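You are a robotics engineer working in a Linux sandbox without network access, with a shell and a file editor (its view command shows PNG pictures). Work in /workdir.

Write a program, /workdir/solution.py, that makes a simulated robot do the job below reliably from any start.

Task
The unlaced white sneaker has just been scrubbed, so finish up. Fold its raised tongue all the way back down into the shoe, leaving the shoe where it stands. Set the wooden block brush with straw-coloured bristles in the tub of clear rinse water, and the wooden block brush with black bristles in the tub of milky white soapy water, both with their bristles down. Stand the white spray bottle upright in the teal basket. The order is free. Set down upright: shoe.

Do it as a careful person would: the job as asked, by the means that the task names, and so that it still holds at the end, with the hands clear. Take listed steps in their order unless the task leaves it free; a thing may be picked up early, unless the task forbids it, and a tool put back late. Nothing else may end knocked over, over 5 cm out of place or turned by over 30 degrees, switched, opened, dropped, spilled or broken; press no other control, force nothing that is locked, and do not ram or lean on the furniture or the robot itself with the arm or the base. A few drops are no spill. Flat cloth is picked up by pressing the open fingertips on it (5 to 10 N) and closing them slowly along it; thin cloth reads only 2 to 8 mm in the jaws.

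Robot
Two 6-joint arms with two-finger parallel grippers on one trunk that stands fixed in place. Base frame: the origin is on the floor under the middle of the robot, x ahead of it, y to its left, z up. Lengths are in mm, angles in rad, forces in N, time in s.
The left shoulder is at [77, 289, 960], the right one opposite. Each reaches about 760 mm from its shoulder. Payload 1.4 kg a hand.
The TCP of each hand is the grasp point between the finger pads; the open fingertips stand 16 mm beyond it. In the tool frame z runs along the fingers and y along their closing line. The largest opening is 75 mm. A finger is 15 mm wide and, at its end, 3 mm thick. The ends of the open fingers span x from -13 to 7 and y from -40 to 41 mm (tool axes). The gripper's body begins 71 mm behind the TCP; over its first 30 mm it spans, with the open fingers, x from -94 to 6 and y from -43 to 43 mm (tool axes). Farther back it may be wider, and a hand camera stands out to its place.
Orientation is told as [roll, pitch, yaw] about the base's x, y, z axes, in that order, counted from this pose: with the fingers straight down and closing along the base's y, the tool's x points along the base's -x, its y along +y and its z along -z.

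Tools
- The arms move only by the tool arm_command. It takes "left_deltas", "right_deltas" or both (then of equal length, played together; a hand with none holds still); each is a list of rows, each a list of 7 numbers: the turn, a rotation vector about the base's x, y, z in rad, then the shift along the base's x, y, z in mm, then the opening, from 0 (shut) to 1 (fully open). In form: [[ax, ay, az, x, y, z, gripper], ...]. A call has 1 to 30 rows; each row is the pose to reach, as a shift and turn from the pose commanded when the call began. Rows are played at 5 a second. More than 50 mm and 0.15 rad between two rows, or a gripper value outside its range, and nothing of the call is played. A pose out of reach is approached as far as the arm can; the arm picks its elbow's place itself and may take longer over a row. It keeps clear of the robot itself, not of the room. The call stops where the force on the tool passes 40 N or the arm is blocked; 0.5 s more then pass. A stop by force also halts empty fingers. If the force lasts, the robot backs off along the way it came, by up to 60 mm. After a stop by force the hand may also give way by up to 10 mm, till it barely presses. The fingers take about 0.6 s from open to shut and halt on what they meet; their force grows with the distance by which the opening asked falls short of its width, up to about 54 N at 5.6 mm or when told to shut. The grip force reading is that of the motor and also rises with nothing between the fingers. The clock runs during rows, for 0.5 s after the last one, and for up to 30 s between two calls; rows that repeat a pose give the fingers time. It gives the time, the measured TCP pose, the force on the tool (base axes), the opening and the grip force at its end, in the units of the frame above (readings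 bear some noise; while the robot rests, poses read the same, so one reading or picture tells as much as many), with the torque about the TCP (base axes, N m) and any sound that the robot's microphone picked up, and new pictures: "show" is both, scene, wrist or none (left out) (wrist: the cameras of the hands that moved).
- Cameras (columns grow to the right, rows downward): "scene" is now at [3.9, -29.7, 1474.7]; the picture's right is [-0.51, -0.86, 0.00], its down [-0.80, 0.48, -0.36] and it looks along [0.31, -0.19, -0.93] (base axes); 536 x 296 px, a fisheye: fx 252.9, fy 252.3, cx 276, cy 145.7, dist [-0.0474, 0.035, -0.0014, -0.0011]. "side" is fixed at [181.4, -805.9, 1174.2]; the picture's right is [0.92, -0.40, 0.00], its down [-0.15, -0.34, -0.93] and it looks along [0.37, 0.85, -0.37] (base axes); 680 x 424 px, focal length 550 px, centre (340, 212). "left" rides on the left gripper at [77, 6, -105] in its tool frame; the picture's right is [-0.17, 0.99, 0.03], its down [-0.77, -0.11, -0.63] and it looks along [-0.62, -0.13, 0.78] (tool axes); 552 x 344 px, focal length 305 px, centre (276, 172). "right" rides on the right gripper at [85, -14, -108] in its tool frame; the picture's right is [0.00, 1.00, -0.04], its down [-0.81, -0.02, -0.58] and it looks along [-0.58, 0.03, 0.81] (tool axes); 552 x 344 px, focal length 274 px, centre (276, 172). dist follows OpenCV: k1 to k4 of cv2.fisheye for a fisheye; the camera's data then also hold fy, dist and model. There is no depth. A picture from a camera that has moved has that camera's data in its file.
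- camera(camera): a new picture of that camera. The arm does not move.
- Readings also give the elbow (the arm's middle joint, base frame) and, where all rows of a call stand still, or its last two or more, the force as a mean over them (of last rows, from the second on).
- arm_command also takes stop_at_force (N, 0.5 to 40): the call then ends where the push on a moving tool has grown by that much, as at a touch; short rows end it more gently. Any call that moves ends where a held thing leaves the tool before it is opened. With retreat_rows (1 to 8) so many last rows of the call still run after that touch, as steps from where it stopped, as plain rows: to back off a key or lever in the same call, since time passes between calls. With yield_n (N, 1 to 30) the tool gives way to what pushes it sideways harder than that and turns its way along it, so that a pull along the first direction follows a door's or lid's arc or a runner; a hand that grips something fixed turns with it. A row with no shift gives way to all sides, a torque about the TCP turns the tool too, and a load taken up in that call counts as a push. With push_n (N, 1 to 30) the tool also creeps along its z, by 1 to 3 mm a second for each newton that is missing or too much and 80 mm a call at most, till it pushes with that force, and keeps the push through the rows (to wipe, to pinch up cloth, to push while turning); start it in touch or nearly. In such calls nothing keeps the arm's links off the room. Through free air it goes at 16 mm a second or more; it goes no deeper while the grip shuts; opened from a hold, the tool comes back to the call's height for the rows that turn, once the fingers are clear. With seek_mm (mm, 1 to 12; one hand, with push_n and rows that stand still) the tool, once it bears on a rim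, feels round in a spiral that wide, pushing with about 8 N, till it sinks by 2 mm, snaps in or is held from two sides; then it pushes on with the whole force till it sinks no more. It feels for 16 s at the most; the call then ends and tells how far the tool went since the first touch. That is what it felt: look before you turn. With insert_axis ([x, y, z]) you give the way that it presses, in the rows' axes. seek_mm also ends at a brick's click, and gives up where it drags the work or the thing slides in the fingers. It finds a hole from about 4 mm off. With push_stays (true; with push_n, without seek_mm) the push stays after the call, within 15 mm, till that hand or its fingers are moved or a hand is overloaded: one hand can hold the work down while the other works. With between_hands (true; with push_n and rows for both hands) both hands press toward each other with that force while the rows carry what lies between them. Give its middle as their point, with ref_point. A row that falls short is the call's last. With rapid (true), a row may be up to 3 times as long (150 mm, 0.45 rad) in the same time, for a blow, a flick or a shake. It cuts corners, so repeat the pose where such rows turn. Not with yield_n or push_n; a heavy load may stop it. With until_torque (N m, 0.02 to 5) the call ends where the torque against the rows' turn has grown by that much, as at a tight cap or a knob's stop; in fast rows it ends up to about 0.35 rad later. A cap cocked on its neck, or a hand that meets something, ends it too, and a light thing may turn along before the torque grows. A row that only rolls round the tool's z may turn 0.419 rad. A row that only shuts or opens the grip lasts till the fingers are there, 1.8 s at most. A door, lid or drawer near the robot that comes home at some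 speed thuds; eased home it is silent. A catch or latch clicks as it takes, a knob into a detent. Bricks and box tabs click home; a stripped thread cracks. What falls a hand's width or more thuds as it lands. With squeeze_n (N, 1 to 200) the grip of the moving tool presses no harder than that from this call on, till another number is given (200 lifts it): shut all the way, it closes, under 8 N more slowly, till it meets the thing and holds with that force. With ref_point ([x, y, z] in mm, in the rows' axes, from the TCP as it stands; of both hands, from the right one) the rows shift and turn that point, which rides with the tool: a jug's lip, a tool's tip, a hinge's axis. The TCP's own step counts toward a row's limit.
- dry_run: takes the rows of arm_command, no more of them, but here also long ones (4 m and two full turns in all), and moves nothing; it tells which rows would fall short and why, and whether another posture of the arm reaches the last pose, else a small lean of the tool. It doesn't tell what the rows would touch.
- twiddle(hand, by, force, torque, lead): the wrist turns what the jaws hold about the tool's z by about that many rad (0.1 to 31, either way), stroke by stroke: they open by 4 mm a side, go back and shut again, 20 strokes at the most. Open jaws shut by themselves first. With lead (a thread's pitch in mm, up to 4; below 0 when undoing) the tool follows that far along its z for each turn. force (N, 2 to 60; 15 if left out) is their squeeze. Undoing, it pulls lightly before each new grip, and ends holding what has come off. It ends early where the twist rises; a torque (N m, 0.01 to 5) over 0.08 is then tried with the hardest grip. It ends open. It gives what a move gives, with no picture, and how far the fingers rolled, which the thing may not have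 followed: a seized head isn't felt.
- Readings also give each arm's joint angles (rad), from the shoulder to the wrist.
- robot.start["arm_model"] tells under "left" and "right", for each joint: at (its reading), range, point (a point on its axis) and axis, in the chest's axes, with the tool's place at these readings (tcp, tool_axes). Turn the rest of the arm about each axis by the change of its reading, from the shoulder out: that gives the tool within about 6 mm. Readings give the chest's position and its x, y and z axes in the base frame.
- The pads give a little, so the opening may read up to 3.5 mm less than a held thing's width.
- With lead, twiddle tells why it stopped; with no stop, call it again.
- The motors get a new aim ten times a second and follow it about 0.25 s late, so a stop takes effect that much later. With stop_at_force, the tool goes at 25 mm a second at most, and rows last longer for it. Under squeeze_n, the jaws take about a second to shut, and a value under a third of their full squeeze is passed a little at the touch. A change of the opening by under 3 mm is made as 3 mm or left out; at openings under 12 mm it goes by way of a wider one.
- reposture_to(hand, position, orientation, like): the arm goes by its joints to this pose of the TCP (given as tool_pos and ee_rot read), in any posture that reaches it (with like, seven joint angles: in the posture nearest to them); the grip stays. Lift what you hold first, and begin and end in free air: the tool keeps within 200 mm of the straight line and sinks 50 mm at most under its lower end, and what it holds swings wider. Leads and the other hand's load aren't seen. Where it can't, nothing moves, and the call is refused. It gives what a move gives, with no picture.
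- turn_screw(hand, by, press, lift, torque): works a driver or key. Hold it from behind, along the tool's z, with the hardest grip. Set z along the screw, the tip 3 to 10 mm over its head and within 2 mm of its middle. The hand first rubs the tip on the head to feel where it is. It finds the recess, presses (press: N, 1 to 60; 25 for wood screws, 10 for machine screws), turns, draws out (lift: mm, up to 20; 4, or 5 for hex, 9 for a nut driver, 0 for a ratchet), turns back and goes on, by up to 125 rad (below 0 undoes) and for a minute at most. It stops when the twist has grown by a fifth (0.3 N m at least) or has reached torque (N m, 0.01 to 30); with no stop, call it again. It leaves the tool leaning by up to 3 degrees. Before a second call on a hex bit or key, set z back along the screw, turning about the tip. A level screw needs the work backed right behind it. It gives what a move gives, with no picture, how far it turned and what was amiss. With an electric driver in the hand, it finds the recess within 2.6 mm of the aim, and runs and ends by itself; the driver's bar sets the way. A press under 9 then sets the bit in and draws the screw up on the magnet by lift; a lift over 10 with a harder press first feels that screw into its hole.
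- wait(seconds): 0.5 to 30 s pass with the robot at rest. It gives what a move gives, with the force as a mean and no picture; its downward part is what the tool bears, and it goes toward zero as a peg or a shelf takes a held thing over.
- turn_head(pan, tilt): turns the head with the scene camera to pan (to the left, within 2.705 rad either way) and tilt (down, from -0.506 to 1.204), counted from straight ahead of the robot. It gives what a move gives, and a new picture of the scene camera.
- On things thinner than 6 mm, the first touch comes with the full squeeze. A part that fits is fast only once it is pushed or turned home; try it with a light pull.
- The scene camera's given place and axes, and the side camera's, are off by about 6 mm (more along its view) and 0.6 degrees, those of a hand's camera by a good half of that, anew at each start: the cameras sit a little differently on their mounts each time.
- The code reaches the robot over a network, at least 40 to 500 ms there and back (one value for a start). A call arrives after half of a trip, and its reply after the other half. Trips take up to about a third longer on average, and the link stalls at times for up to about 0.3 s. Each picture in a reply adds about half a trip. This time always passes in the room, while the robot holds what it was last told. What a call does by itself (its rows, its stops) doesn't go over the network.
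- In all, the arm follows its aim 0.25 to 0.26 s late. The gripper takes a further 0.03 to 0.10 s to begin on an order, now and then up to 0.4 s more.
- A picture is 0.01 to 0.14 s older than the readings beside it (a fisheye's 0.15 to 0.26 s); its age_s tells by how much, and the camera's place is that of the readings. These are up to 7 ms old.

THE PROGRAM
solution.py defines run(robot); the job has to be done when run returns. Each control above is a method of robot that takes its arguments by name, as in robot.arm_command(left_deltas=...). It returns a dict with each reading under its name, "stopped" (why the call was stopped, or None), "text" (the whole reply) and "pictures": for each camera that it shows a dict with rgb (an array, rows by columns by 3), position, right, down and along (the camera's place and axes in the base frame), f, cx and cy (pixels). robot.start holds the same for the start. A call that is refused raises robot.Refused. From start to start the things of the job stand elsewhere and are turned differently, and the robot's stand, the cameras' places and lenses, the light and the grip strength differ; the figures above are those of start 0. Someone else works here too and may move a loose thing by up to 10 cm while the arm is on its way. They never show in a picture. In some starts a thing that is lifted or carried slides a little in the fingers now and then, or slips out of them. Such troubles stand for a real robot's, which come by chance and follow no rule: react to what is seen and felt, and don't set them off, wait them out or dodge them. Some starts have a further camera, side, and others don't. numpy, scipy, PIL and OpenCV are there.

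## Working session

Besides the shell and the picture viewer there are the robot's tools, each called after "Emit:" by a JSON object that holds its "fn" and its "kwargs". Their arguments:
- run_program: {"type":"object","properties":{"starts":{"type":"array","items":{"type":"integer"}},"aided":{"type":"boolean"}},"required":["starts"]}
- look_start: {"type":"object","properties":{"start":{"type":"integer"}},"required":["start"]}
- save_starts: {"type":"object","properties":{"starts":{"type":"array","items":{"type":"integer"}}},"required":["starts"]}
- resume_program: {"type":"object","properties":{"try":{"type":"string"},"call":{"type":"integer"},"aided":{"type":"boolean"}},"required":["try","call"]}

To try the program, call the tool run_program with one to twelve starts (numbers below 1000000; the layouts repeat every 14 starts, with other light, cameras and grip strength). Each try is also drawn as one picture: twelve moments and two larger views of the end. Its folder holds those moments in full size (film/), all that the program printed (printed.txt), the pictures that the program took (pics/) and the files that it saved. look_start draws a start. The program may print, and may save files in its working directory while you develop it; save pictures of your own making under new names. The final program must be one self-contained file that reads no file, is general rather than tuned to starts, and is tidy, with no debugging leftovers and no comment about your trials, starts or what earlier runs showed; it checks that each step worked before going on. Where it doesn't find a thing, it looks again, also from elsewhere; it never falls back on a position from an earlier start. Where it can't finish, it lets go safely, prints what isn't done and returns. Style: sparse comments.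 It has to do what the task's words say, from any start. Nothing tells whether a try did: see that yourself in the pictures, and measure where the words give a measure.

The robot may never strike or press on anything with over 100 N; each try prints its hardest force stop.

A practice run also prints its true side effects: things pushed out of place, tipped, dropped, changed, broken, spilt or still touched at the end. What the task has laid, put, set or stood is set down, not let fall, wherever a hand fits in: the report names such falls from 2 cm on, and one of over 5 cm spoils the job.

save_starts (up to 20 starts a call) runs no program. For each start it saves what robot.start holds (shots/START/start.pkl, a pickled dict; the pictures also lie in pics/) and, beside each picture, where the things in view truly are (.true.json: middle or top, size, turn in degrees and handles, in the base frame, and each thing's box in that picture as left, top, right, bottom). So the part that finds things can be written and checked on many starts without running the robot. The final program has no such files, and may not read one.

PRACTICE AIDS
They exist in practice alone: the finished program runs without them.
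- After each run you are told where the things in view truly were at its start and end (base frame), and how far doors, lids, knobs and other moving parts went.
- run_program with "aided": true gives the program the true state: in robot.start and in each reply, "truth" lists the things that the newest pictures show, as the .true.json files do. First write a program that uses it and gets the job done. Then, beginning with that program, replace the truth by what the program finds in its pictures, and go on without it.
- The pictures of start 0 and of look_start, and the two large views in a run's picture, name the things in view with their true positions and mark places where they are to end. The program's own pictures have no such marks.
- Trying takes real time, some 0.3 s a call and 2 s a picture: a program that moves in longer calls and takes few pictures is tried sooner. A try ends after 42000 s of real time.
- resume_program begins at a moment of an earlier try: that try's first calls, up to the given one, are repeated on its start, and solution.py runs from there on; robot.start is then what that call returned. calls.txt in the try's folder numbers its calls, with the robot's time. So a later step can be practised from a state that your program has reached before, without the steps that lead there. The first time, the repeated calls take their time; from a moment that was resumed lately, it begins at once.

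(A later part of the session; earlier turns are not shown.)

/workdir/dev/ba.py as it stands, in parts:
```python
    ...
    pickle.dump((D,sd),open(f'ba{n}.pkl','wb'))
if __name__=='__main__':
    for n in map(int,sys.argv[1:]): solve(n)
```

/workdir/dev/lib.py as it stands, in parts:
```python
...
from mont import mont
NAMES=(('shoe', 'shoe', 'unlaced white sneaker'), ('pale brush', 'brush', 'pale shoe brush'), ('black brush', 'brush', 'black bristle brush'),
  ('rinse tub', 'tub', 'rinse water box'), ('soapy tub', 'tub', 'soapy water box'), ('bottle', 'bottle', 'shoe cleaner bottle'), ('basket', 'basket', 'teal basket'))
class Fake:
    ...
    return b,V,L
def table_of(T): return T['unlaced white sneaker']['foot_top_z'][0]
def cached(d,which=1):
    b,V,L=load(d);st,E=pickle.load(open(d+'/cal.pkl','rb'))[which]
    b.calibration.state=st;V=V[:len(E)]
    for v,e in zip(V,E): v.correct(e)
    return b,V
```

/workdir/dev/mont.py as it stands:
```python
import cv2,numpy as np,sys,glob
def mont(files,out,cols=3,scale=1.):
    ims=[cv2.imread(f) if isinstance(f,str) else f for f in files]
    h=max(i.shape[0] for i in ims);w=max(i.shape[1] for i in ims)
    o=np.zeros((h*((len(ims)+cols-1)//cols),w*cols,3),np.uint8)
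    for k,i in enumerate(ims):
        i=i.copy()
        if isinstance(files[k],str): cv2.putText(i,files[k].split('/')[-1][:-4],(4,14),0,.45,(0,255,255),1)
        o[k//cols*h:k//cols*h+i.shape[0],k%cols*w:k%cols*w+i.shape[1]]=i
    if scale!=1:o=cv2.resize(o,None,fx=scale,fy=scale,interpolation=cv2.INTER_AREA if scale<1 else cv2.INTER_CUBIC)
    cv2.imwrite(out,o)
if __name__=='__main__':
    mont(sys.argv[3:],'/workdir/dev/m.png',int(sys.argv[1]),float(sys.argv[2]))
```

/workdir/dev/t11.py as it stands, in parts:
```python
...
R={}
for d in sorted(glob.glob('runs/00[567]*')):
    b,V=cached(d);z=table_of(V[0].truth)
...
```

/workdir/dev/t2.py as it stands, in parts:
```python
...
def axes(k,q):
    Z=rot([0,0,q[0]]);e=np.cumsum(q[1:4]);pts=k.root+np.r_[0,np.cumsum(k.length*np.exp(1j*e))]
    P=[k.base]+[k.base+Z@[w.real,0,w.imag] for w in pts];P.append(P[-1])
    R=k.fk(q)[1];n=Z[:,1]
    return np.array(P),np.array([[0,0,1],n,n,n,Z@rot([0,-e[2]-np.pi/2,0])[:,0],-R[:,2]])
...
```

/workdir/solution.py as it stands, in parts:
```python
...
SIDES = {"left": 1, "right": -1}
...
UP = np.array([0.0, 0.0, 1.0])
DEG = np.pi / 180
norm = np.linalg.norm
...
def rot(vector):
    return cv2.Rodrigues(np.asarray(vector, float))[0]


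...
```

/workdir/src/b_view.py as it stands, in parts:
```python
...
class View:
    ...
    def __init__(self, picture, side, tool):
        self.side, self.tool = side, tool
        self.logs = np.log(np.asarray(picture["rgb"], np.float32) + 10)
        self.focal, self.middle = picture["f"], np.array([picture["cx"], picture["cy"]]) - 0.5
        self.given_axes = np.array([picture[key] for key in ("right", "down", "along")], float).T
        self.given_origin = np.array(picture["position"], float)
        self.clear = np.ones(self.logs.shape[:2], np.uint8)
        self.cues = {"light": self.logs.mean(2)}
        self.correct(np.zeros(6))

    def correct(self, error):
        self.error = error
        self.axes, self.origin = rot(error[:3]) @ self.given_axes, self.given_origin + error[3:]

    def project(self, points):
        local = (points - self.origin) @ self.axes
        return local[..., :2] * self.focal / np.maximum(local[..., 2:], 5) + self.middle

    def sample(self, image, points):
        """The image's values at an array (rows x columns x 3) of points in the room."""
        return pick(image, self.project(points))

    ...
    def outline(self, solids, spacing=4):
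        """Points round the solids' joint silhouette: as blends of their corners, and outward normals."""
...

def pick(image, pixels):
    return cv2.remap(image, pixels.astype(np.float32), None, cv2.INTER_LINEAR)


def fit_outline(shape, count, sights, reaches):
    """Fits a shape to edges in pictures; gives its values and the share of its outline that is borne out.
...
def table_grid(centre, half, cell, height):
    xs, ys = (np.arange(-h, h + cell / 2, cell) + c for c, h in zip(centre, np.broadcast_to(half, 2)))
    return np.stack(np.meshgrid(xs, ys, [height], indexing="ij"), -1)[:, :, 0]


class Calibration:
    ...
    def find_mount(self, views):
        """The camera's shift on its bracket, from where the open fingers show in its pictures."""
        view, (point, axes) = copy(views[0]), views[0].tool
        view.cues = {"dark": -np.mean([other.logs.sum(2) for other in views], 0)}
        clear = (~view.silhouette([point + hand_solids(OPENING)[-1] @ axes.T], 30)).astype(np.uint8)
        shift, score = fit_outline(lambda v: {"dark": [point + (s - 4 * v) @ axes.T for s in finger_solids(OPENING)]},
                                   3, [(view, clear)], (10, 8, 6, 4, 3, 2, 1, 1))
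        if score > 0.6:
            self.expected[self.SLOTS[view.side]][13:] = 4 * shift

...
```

View /workdir/dev/m.png

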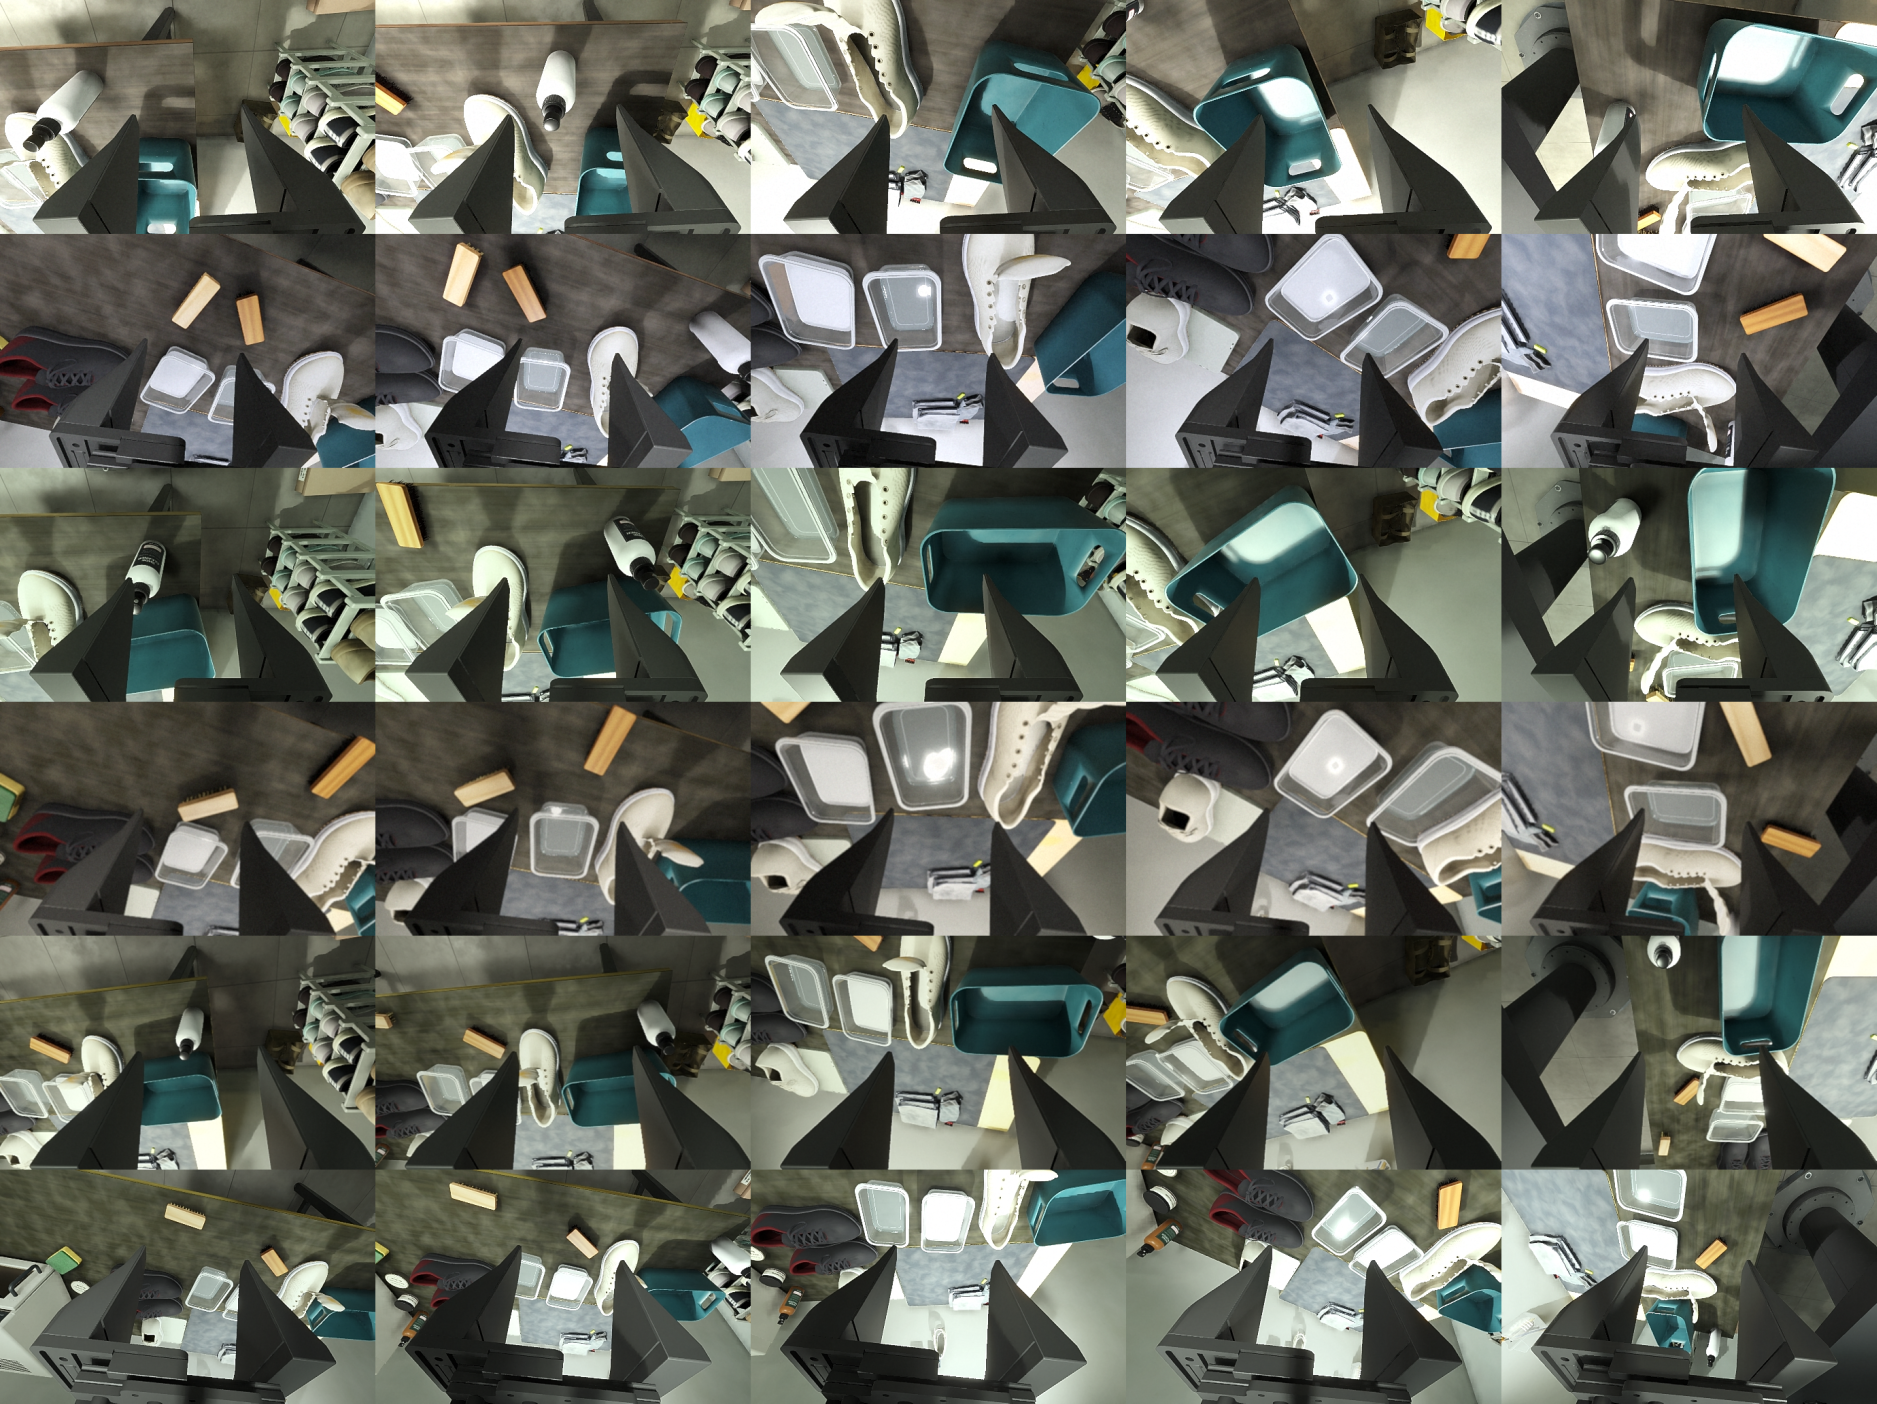

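```bash
cd /workdir && python3 - <<'E'
p='/workdir/src/b_view.py';s=open(p).read()
s=s.replace('''        self.cues = {"light": self.logs.mean(2)}
        self.correct(np.zeros(6))
''','''        self.cues, self.looks = {}, {}
        self.correct(np.zeros(6))

    def read_colours(self, cast):
        """Cues drop at the edge of a thing of that colour; looks tell (0 to 1) where the colour is."""
        red, green, blue = np.moveaxis(cv2.GaussianBlur(self.logs, (0, 0), 0.7) - cast, 2, 0)
        light = (red + green + blue) / 3
        low, high = np.percentile(light[self.clear > 0], (20, 95))
        bright = ramp(red, low + 0.25 * (high - low), low + 0.6 * (high - low))
        self.cues = {"white": light, "black": -light, "rim": light,
                     "teal": 2 * (green - red), "wood": 2.3 * red - 1.6 * blue}
        self.looks = {"white": bright * ramp(red - blue, 0.4, 0.2), "black": 1 - bright,
                      "rim": ramp(cv2.morphologyEx(light, cv2.MORPH_TOPHAT, np.ones((11, 11))), 0.05, 0.3) * bright,
                      "teal": ramp(green - red, 0.12, 0.3), "wood": bright * ramp(red - blue, 0.1, 0.28)}
''')
s=s.replace('''def pick(''','''def ramp(values, low, high):
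    return np.clip((values - low) / (high - low), 0, 1).astype(np.float32)


def colour_cast(views):
    """A camera's tint, from what is bright in its pictures but not burnt out."""
    pixels = np.vstack([view.logs[view.clear > 0][::7] for view in views])
    pixels = pixels[pixels.max(1) < np.log(255)]
    pixels = pixels[pixels.min(1) > np.percentile(pixels.min(1), 85)]
    return np.median(pixels - pixels.mean(1, keepdims=True), 0)


def pick(''')
s=s.replace('{"dark": -np','{"black": -np').replace('lambda v: {"dark"','lambda v: {"black"')
open(p,'w').write(s)
E
cat >> dev/lib.py <<'E'
def coloured(d,which=1,n=10):
    b,V=cached(d,which)
    cast={h:colour_cast([v for v in V[:n] if v.side==h]) for h in SIDES}
    for v in V: v.read_colours(cast[v.side])
    return b,V
def draw(v,parts,S=1,im=None,col=(0,255,0)):
    if im is None: im=cv2.resize(v.rgb[...,::-1],None,fx=S,fy=S,interpolation=cv2.INTER_CUBIC)
    for solids in parts.values():
        if ((np.vstack(solids)-v.origin)@v.axes[:,2]).min()<10: continue
        B,N=v.outline(solids,2)
        for x,y in (v.project(B@np.vstack(solids))+.5)*S-.5:
            if abs(x)+abs(y)<9999: cv2.circle(im,(int(round(x)),int(round(y))),0,col,-1)
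    return im
E
cat > dev/t13.py <<'E'
exec(open('/workdir/dev/lib.py').read())
ims=[]
for d in sys.argv[1:]:
    b,V=coloured(d,0);z=b.calibration.table
    for look,h in(('wood',33),('teal',115),('rim',58),('white',30),('white',122)):
        g=table_grid((540,0),(330,560),4,z+h*z/730)
        W=[v.sample(v.clear,g).astype(np.float32)*(((v.origin[2]-g[...,2])/norm(v.origin-g,axis=-1))**3) for v in V]
        m=sum(w*v.sample(v.looks[look],g) for v,w in zip(V,W))/(sum(W)+.15)
        ims.append(cv2.cvtColor((m[::-1,::-1]*255).astype(np.uint8),8))
mont(ims,'dev/m.png',5,1.3)
E
python3 dev/t13.py runs/006_start{0,3,5} runs/007_start{7,8,11,12}
```

```text
(no output)
```

View /workdir/dev/m.png

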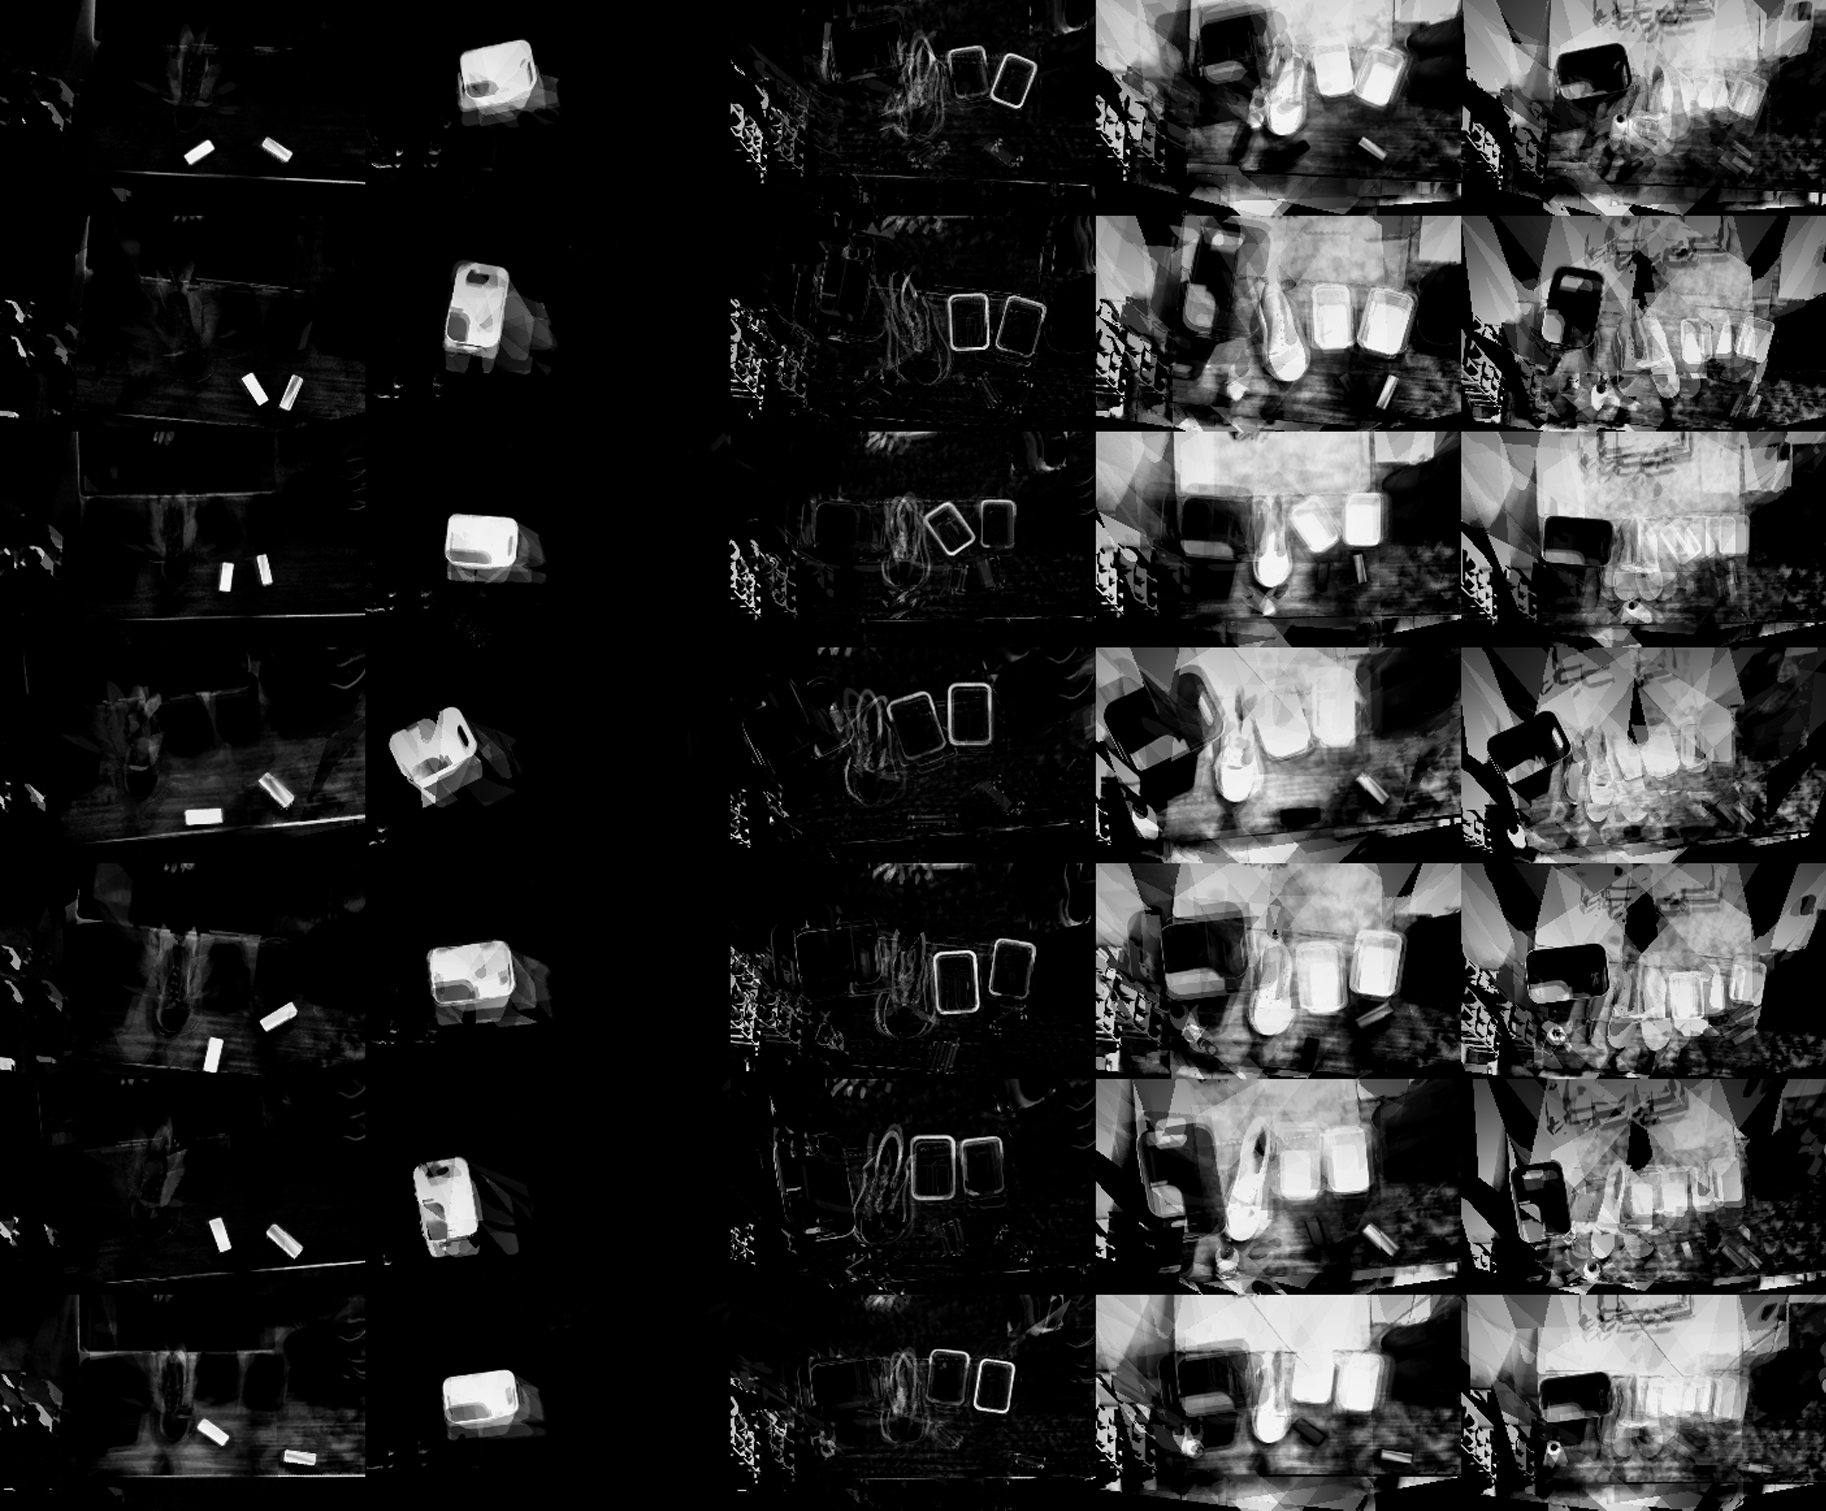

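```bash
cd /workdir && cat > dev/learn.py <<'E'
exec(open('/workdir/dev/lib.py').read())
cv2.setNumThreads(1)
def ring(z, length, width, radius, x=0, y=0):
    turns = np.repeat(np.arange(4), 4) * 90 + np.tile([0, 30, 60, 90], 4)
    corners = np.repeat([(1, 1), (-1, 1), (-1, -1), (1, -1)], 4, 0) * [length / 2 - radius, width / 2 - radius]
    return np.c_[corners + radius * np.c_[np.cos(turns * DEG), np.sin(turns * DEG)] + [x, y], np.full(16, z)]
K={
'brush':((100,34.5,35),('pale brush','black brush'),[19,99,34,4,34.5],[4,2,1,2,1],lambda g:{'wood':[np.vstack([ring(g[0],*g[1:4]),ring(g[4],*g[1:4])])]}),
'pale':((100,34.5,35),('pale brush',),[19,99,34,4,34.5],[4,2,1,2,1],lambda g:{'wood':[np.vstack([ring(g[0],*g[1:4]),ring(g[4],*g[1:4])])]}),
'black':((100,34.5,35),('black brush',),[19,99,34,4,34.5],[4,2,1,2,1],lambda g:{'wood':[np.vstack([ring(g[0],*g[1:4]),ring(g[4],*g[1:4])])]}),
'tub':((168,113,60),('rinse tub','soapy tub'),[54,168,113,20,60],[3,2,2,4,1],lambda g:{'rim':[np.vstack([ring(g[0],*g[1:4]),ring(g[4],*g[1:4])])]}),
'basket':((233,156,121),('basket',),[200,130,25,233,156,28,121],[10,10,5,2,2,5,1],lambda g:{'teal':[np.vstack([ring(1,*g[:3]),ring(g[6],*g[3:6])])]}),
'bottle':((49,49,167),('bottle',),[49,116,126,36,27,146,127],[1,4,3,4,2,3,2],lambda g:{'white':[np.vstack([ring(z,d,d,d/2) for z,d in((2,g[0]),(g[1],g[0]),(g[2],g[3]))])],'black':[np.vstack([ring(z,g[4],g[4],g[4]/2) for z in g[5:7]])]}),
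'shoe':((271,104,105),('shoe',),[165,102,48,-52,0, 45,130,80,38,-58,0, 78,50,50,-15, 160,80,36,55,0, 102,40,55,108,0],[10,5,5,5,5, 6,10,8,5,6,5, 8,10,8,8, 10,5,5,5,5, 4,10,8,6,5],
   lambda g:{'white':[np.vstack([ring(14,*g[:5]),ring(*g[5:11]),ring(*g[11:14],20,g[14])]),np.vstack([ring(10,*g[15:20]),ring(*g[11:14],20,g[14]),ring(*g[20:23],20,*g[23:25])])]}),
}
def true_pose(T,name):
    key=[k for n,_,k in NAMES if n==name][0];t=T[key];size=np.array(t['size']);yaw=t['yaw']*DEG
    if 'tub' in name: size=size[[1,0,2]];yaw+=np.pi/2
    if name=='shoe': yaw+=np.pi
    if name=='bottle': size[2]*=1.204
    return np.r_[t['centre'][:2],t['foot_top_z'][0]],yaw,size
def learn(kind):
    nom,names,g,gs,shape=K[kind];g=np.array(g,float);gs=np.array(gs,float);I=[]
    for d in sorted(glob.glob('runs/00[567]*')):
        b,V=coloured(d)
        for v in V: v.cues={k:v.cues[k] for k in shape(g)};v.looks=v.logs=None
        for name in names:
            p,yaw,size=true_pose(V[9].truth,name);p[2]=b.calibration.table
            vs=[v for v in V if v.grip<5 and norm(true_pose(v.truth,name)[0][:2]-p[:2])<1.5 and v.origin[2]>p[2]+size[2]+60 and v.sample(v.clear,(p+size[2]*.7*UP)[None,None])[0,0]]
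            I.append([p,yaw,size/nom,vs,np.zeros(4)])
    def put(parts,e): return {c:[e[0]+e[4][:3]+(s*e[2])@rot([0,0,e[1]+e[4][3]*DEG]).T for s in ss] for c,ss in parts.items()}
    for it in range(4):
        sc=[];S=[]
        for e in I:
            x,s=fit_outline(lambda x:put(shape(g),e[:4]+[x*[6,6,.3,1]]),4,[(v,v.clear) for v in e[3]],(10,7,5,3,2) if kind!='shoe' else(14,10,7,5));e[4]=x*[6,6,.3,1];sc.append(s)
            for v in e[3]:
                u=copy(v);R=rot([0,0,e[1]+e[4][3]*DEG]);u.origin=(v.origin-e[0]-e[4][:3])@R/e[2];u.axes=e[2][:,None]*(R.T@v.axes);S.append((u,v.clear))
        x,s=fit_outline(lambda x:shape(g+gs*x),len(g),S,(6,4,3,2) if kind!='shoe' else (12,9,6,4));g=g+gs*x
    print(kind,g,'score',np.round(sc,2).tolist(),'views',[len(e[3]) for e in I],np.mean([e[4] for e in I],0),np.std([e[4] for e in I],0))
    ims=[]
    for e in I[::len(I)//7]:
        v=e[3][np.random.randint(len(e[3]))];x,y=v.project(e[0]+nom[2]/2*UP);f=norm(e[0]-v.origin)/v.focal*200/max(nom)
        im=draw(v,put(shape(g),e),f);ims.append(cv2.getRectSubPix(im,(260,260),(x*f,y*f)))
    return ims
if __name__=='__main__':
    from multiprocessing import Pool
    mont(sum(Pool(2,maxtasksperchild=1).map(learn,sys.argv[1:],1),[]),'dev/m.png',7)
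E
export OMP_NUM_THREADS=1 OPENBLAS_NUM_THREADS=1; time python3 dev/learn.py pale black tub basket bottle shoe
```

```text
pale [ 19.9 101.1  36.2   5.4  35. ] score [0.85, 0.88, 0.83, 0.87, 0.88, 0.86, 0.85, 0.9, 0.87, 0.85, 0.87, 0.88, 0.87, 0.89] views [14, 10, 9, 10, 12, 13, 15, 9, 8, 6, 13, 6, 7, 9] [-1.4 -0.8  0.   0. ] [1.7 2.1 0.2 0.3]
black [ 22.5 100.9  35.8   5.8  35. ] score [0.92, 0.84, 0.89, 0.9, 0.9, 0.9, 0.87, 0.78, 0.95, 0.91, 0.84, 0.86, 0.93, 0.94] views [14, 13, 7, 11, 14, 14, 12, 20, 10, 12, 9, 6, 6, 9] [-1.2 -0.7  0.  -0.1] [1.3 2.1 0.2 0.2]
basket [202.19279869 126.92006199  22.89814694 231.08451218 155.21206412
  32.14330337 116.62607585] score [0.79, 0.81, 0.78, 0.77, 0.88, 0.83, 0.73, 0.78, 0.62, 0.81, 0.7, 0.7, 0.84, 0.71] views [12, 11, 9, 12, 11, 10, 11, 7, 4, 14, 10, 6, 9, 10] [-0.96481707 -0.46296315  0.01938803 -0.32659578] [1.76477914 2.87834432 0.13962257 0.36826866]
tub [ 52.5277222  170.14431587 120.07675889  20.69621799  57.27546467] score [0.64, 0.68, 0.68, 0.7, 0.57, 0.6, 0.56, 0.73, 0.67, 0.56, 0.61, 0.73, 0.69, 0.68, 0.62, 0.67, 0.45, 0.67, 0.7, 0.6, 0.59, 0.57, 0.76, 0.55, 0.42, 0.75, 0.65, 0.52] views [14, 19, 19, 17, 10, 11, 16, 15, 11, 14, 20, 18, 13, 16, 19, 20, 16, 14, 16, 17, 13, 13, 9, 8, 16, 12, 10, 17] [-3.4431118  -1.12640998 -0.17241986  0.05084639] [1.37198083 2.82695831 0.2841271  0.4393378 ]
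bottle [ 50.47369497 111.83420819 122.52592884  40.29920942  26.3152911
 141.27155961 126.82349954] score [0.76, 0.68, 0.73, 0.73, 0.76, 0.71, 0.72, 0.68, 0.68, 0.79, 0.68, 0.76, 0.71, 0.74] views [8, 8, 4, 5, 6, 5, 9, 5, 4, 6, 5, 3, 3, 5] [-0.05199924 -0.36813161 -0.00460171  0.00152934] [1.47149505 2.11452536 0.0744841  0.06372238]
shoe [ 1.68198763e+02  1.03000487e+02  5.29285926e+01 -4.99116076e+01
 -1.06229617e+00  3.75105302e+01  1.40801259e+02  9.01042416e+01
  5.69746972e+01 -6.52506648e+01  8.61652198e-01  8.63346573e+01
  3.74671307e+01  5.52977978e+01  1.27480058e+01  1.71586128e+02
  8.56427361e+01  3.89790278e+01  4.69086884e+01 -6.92112251e-02
  9.60482371e+01  3.69794378e+01  4.71898339e+01  1.06099360e+02
  8.86258536e-01] score [0.72, 0.66, 0.61, 0.63, 0.69, 0.72, 0.69, 0.71, 0.64, 0.68, 0.62, 0.62, 0.62, 0.59] views [16, 12, 6, 14, 13, 16, 14, 10, 13, 11, 11, 9, 12, 14] [ 1.52495561 -1.24683426 -0.05869399 -0.37606805] [1.50922765 2.92019269 0.07542608 0.27782916]
real	0m24.432s
user	0m39.761s
sys	0m3.051s
```

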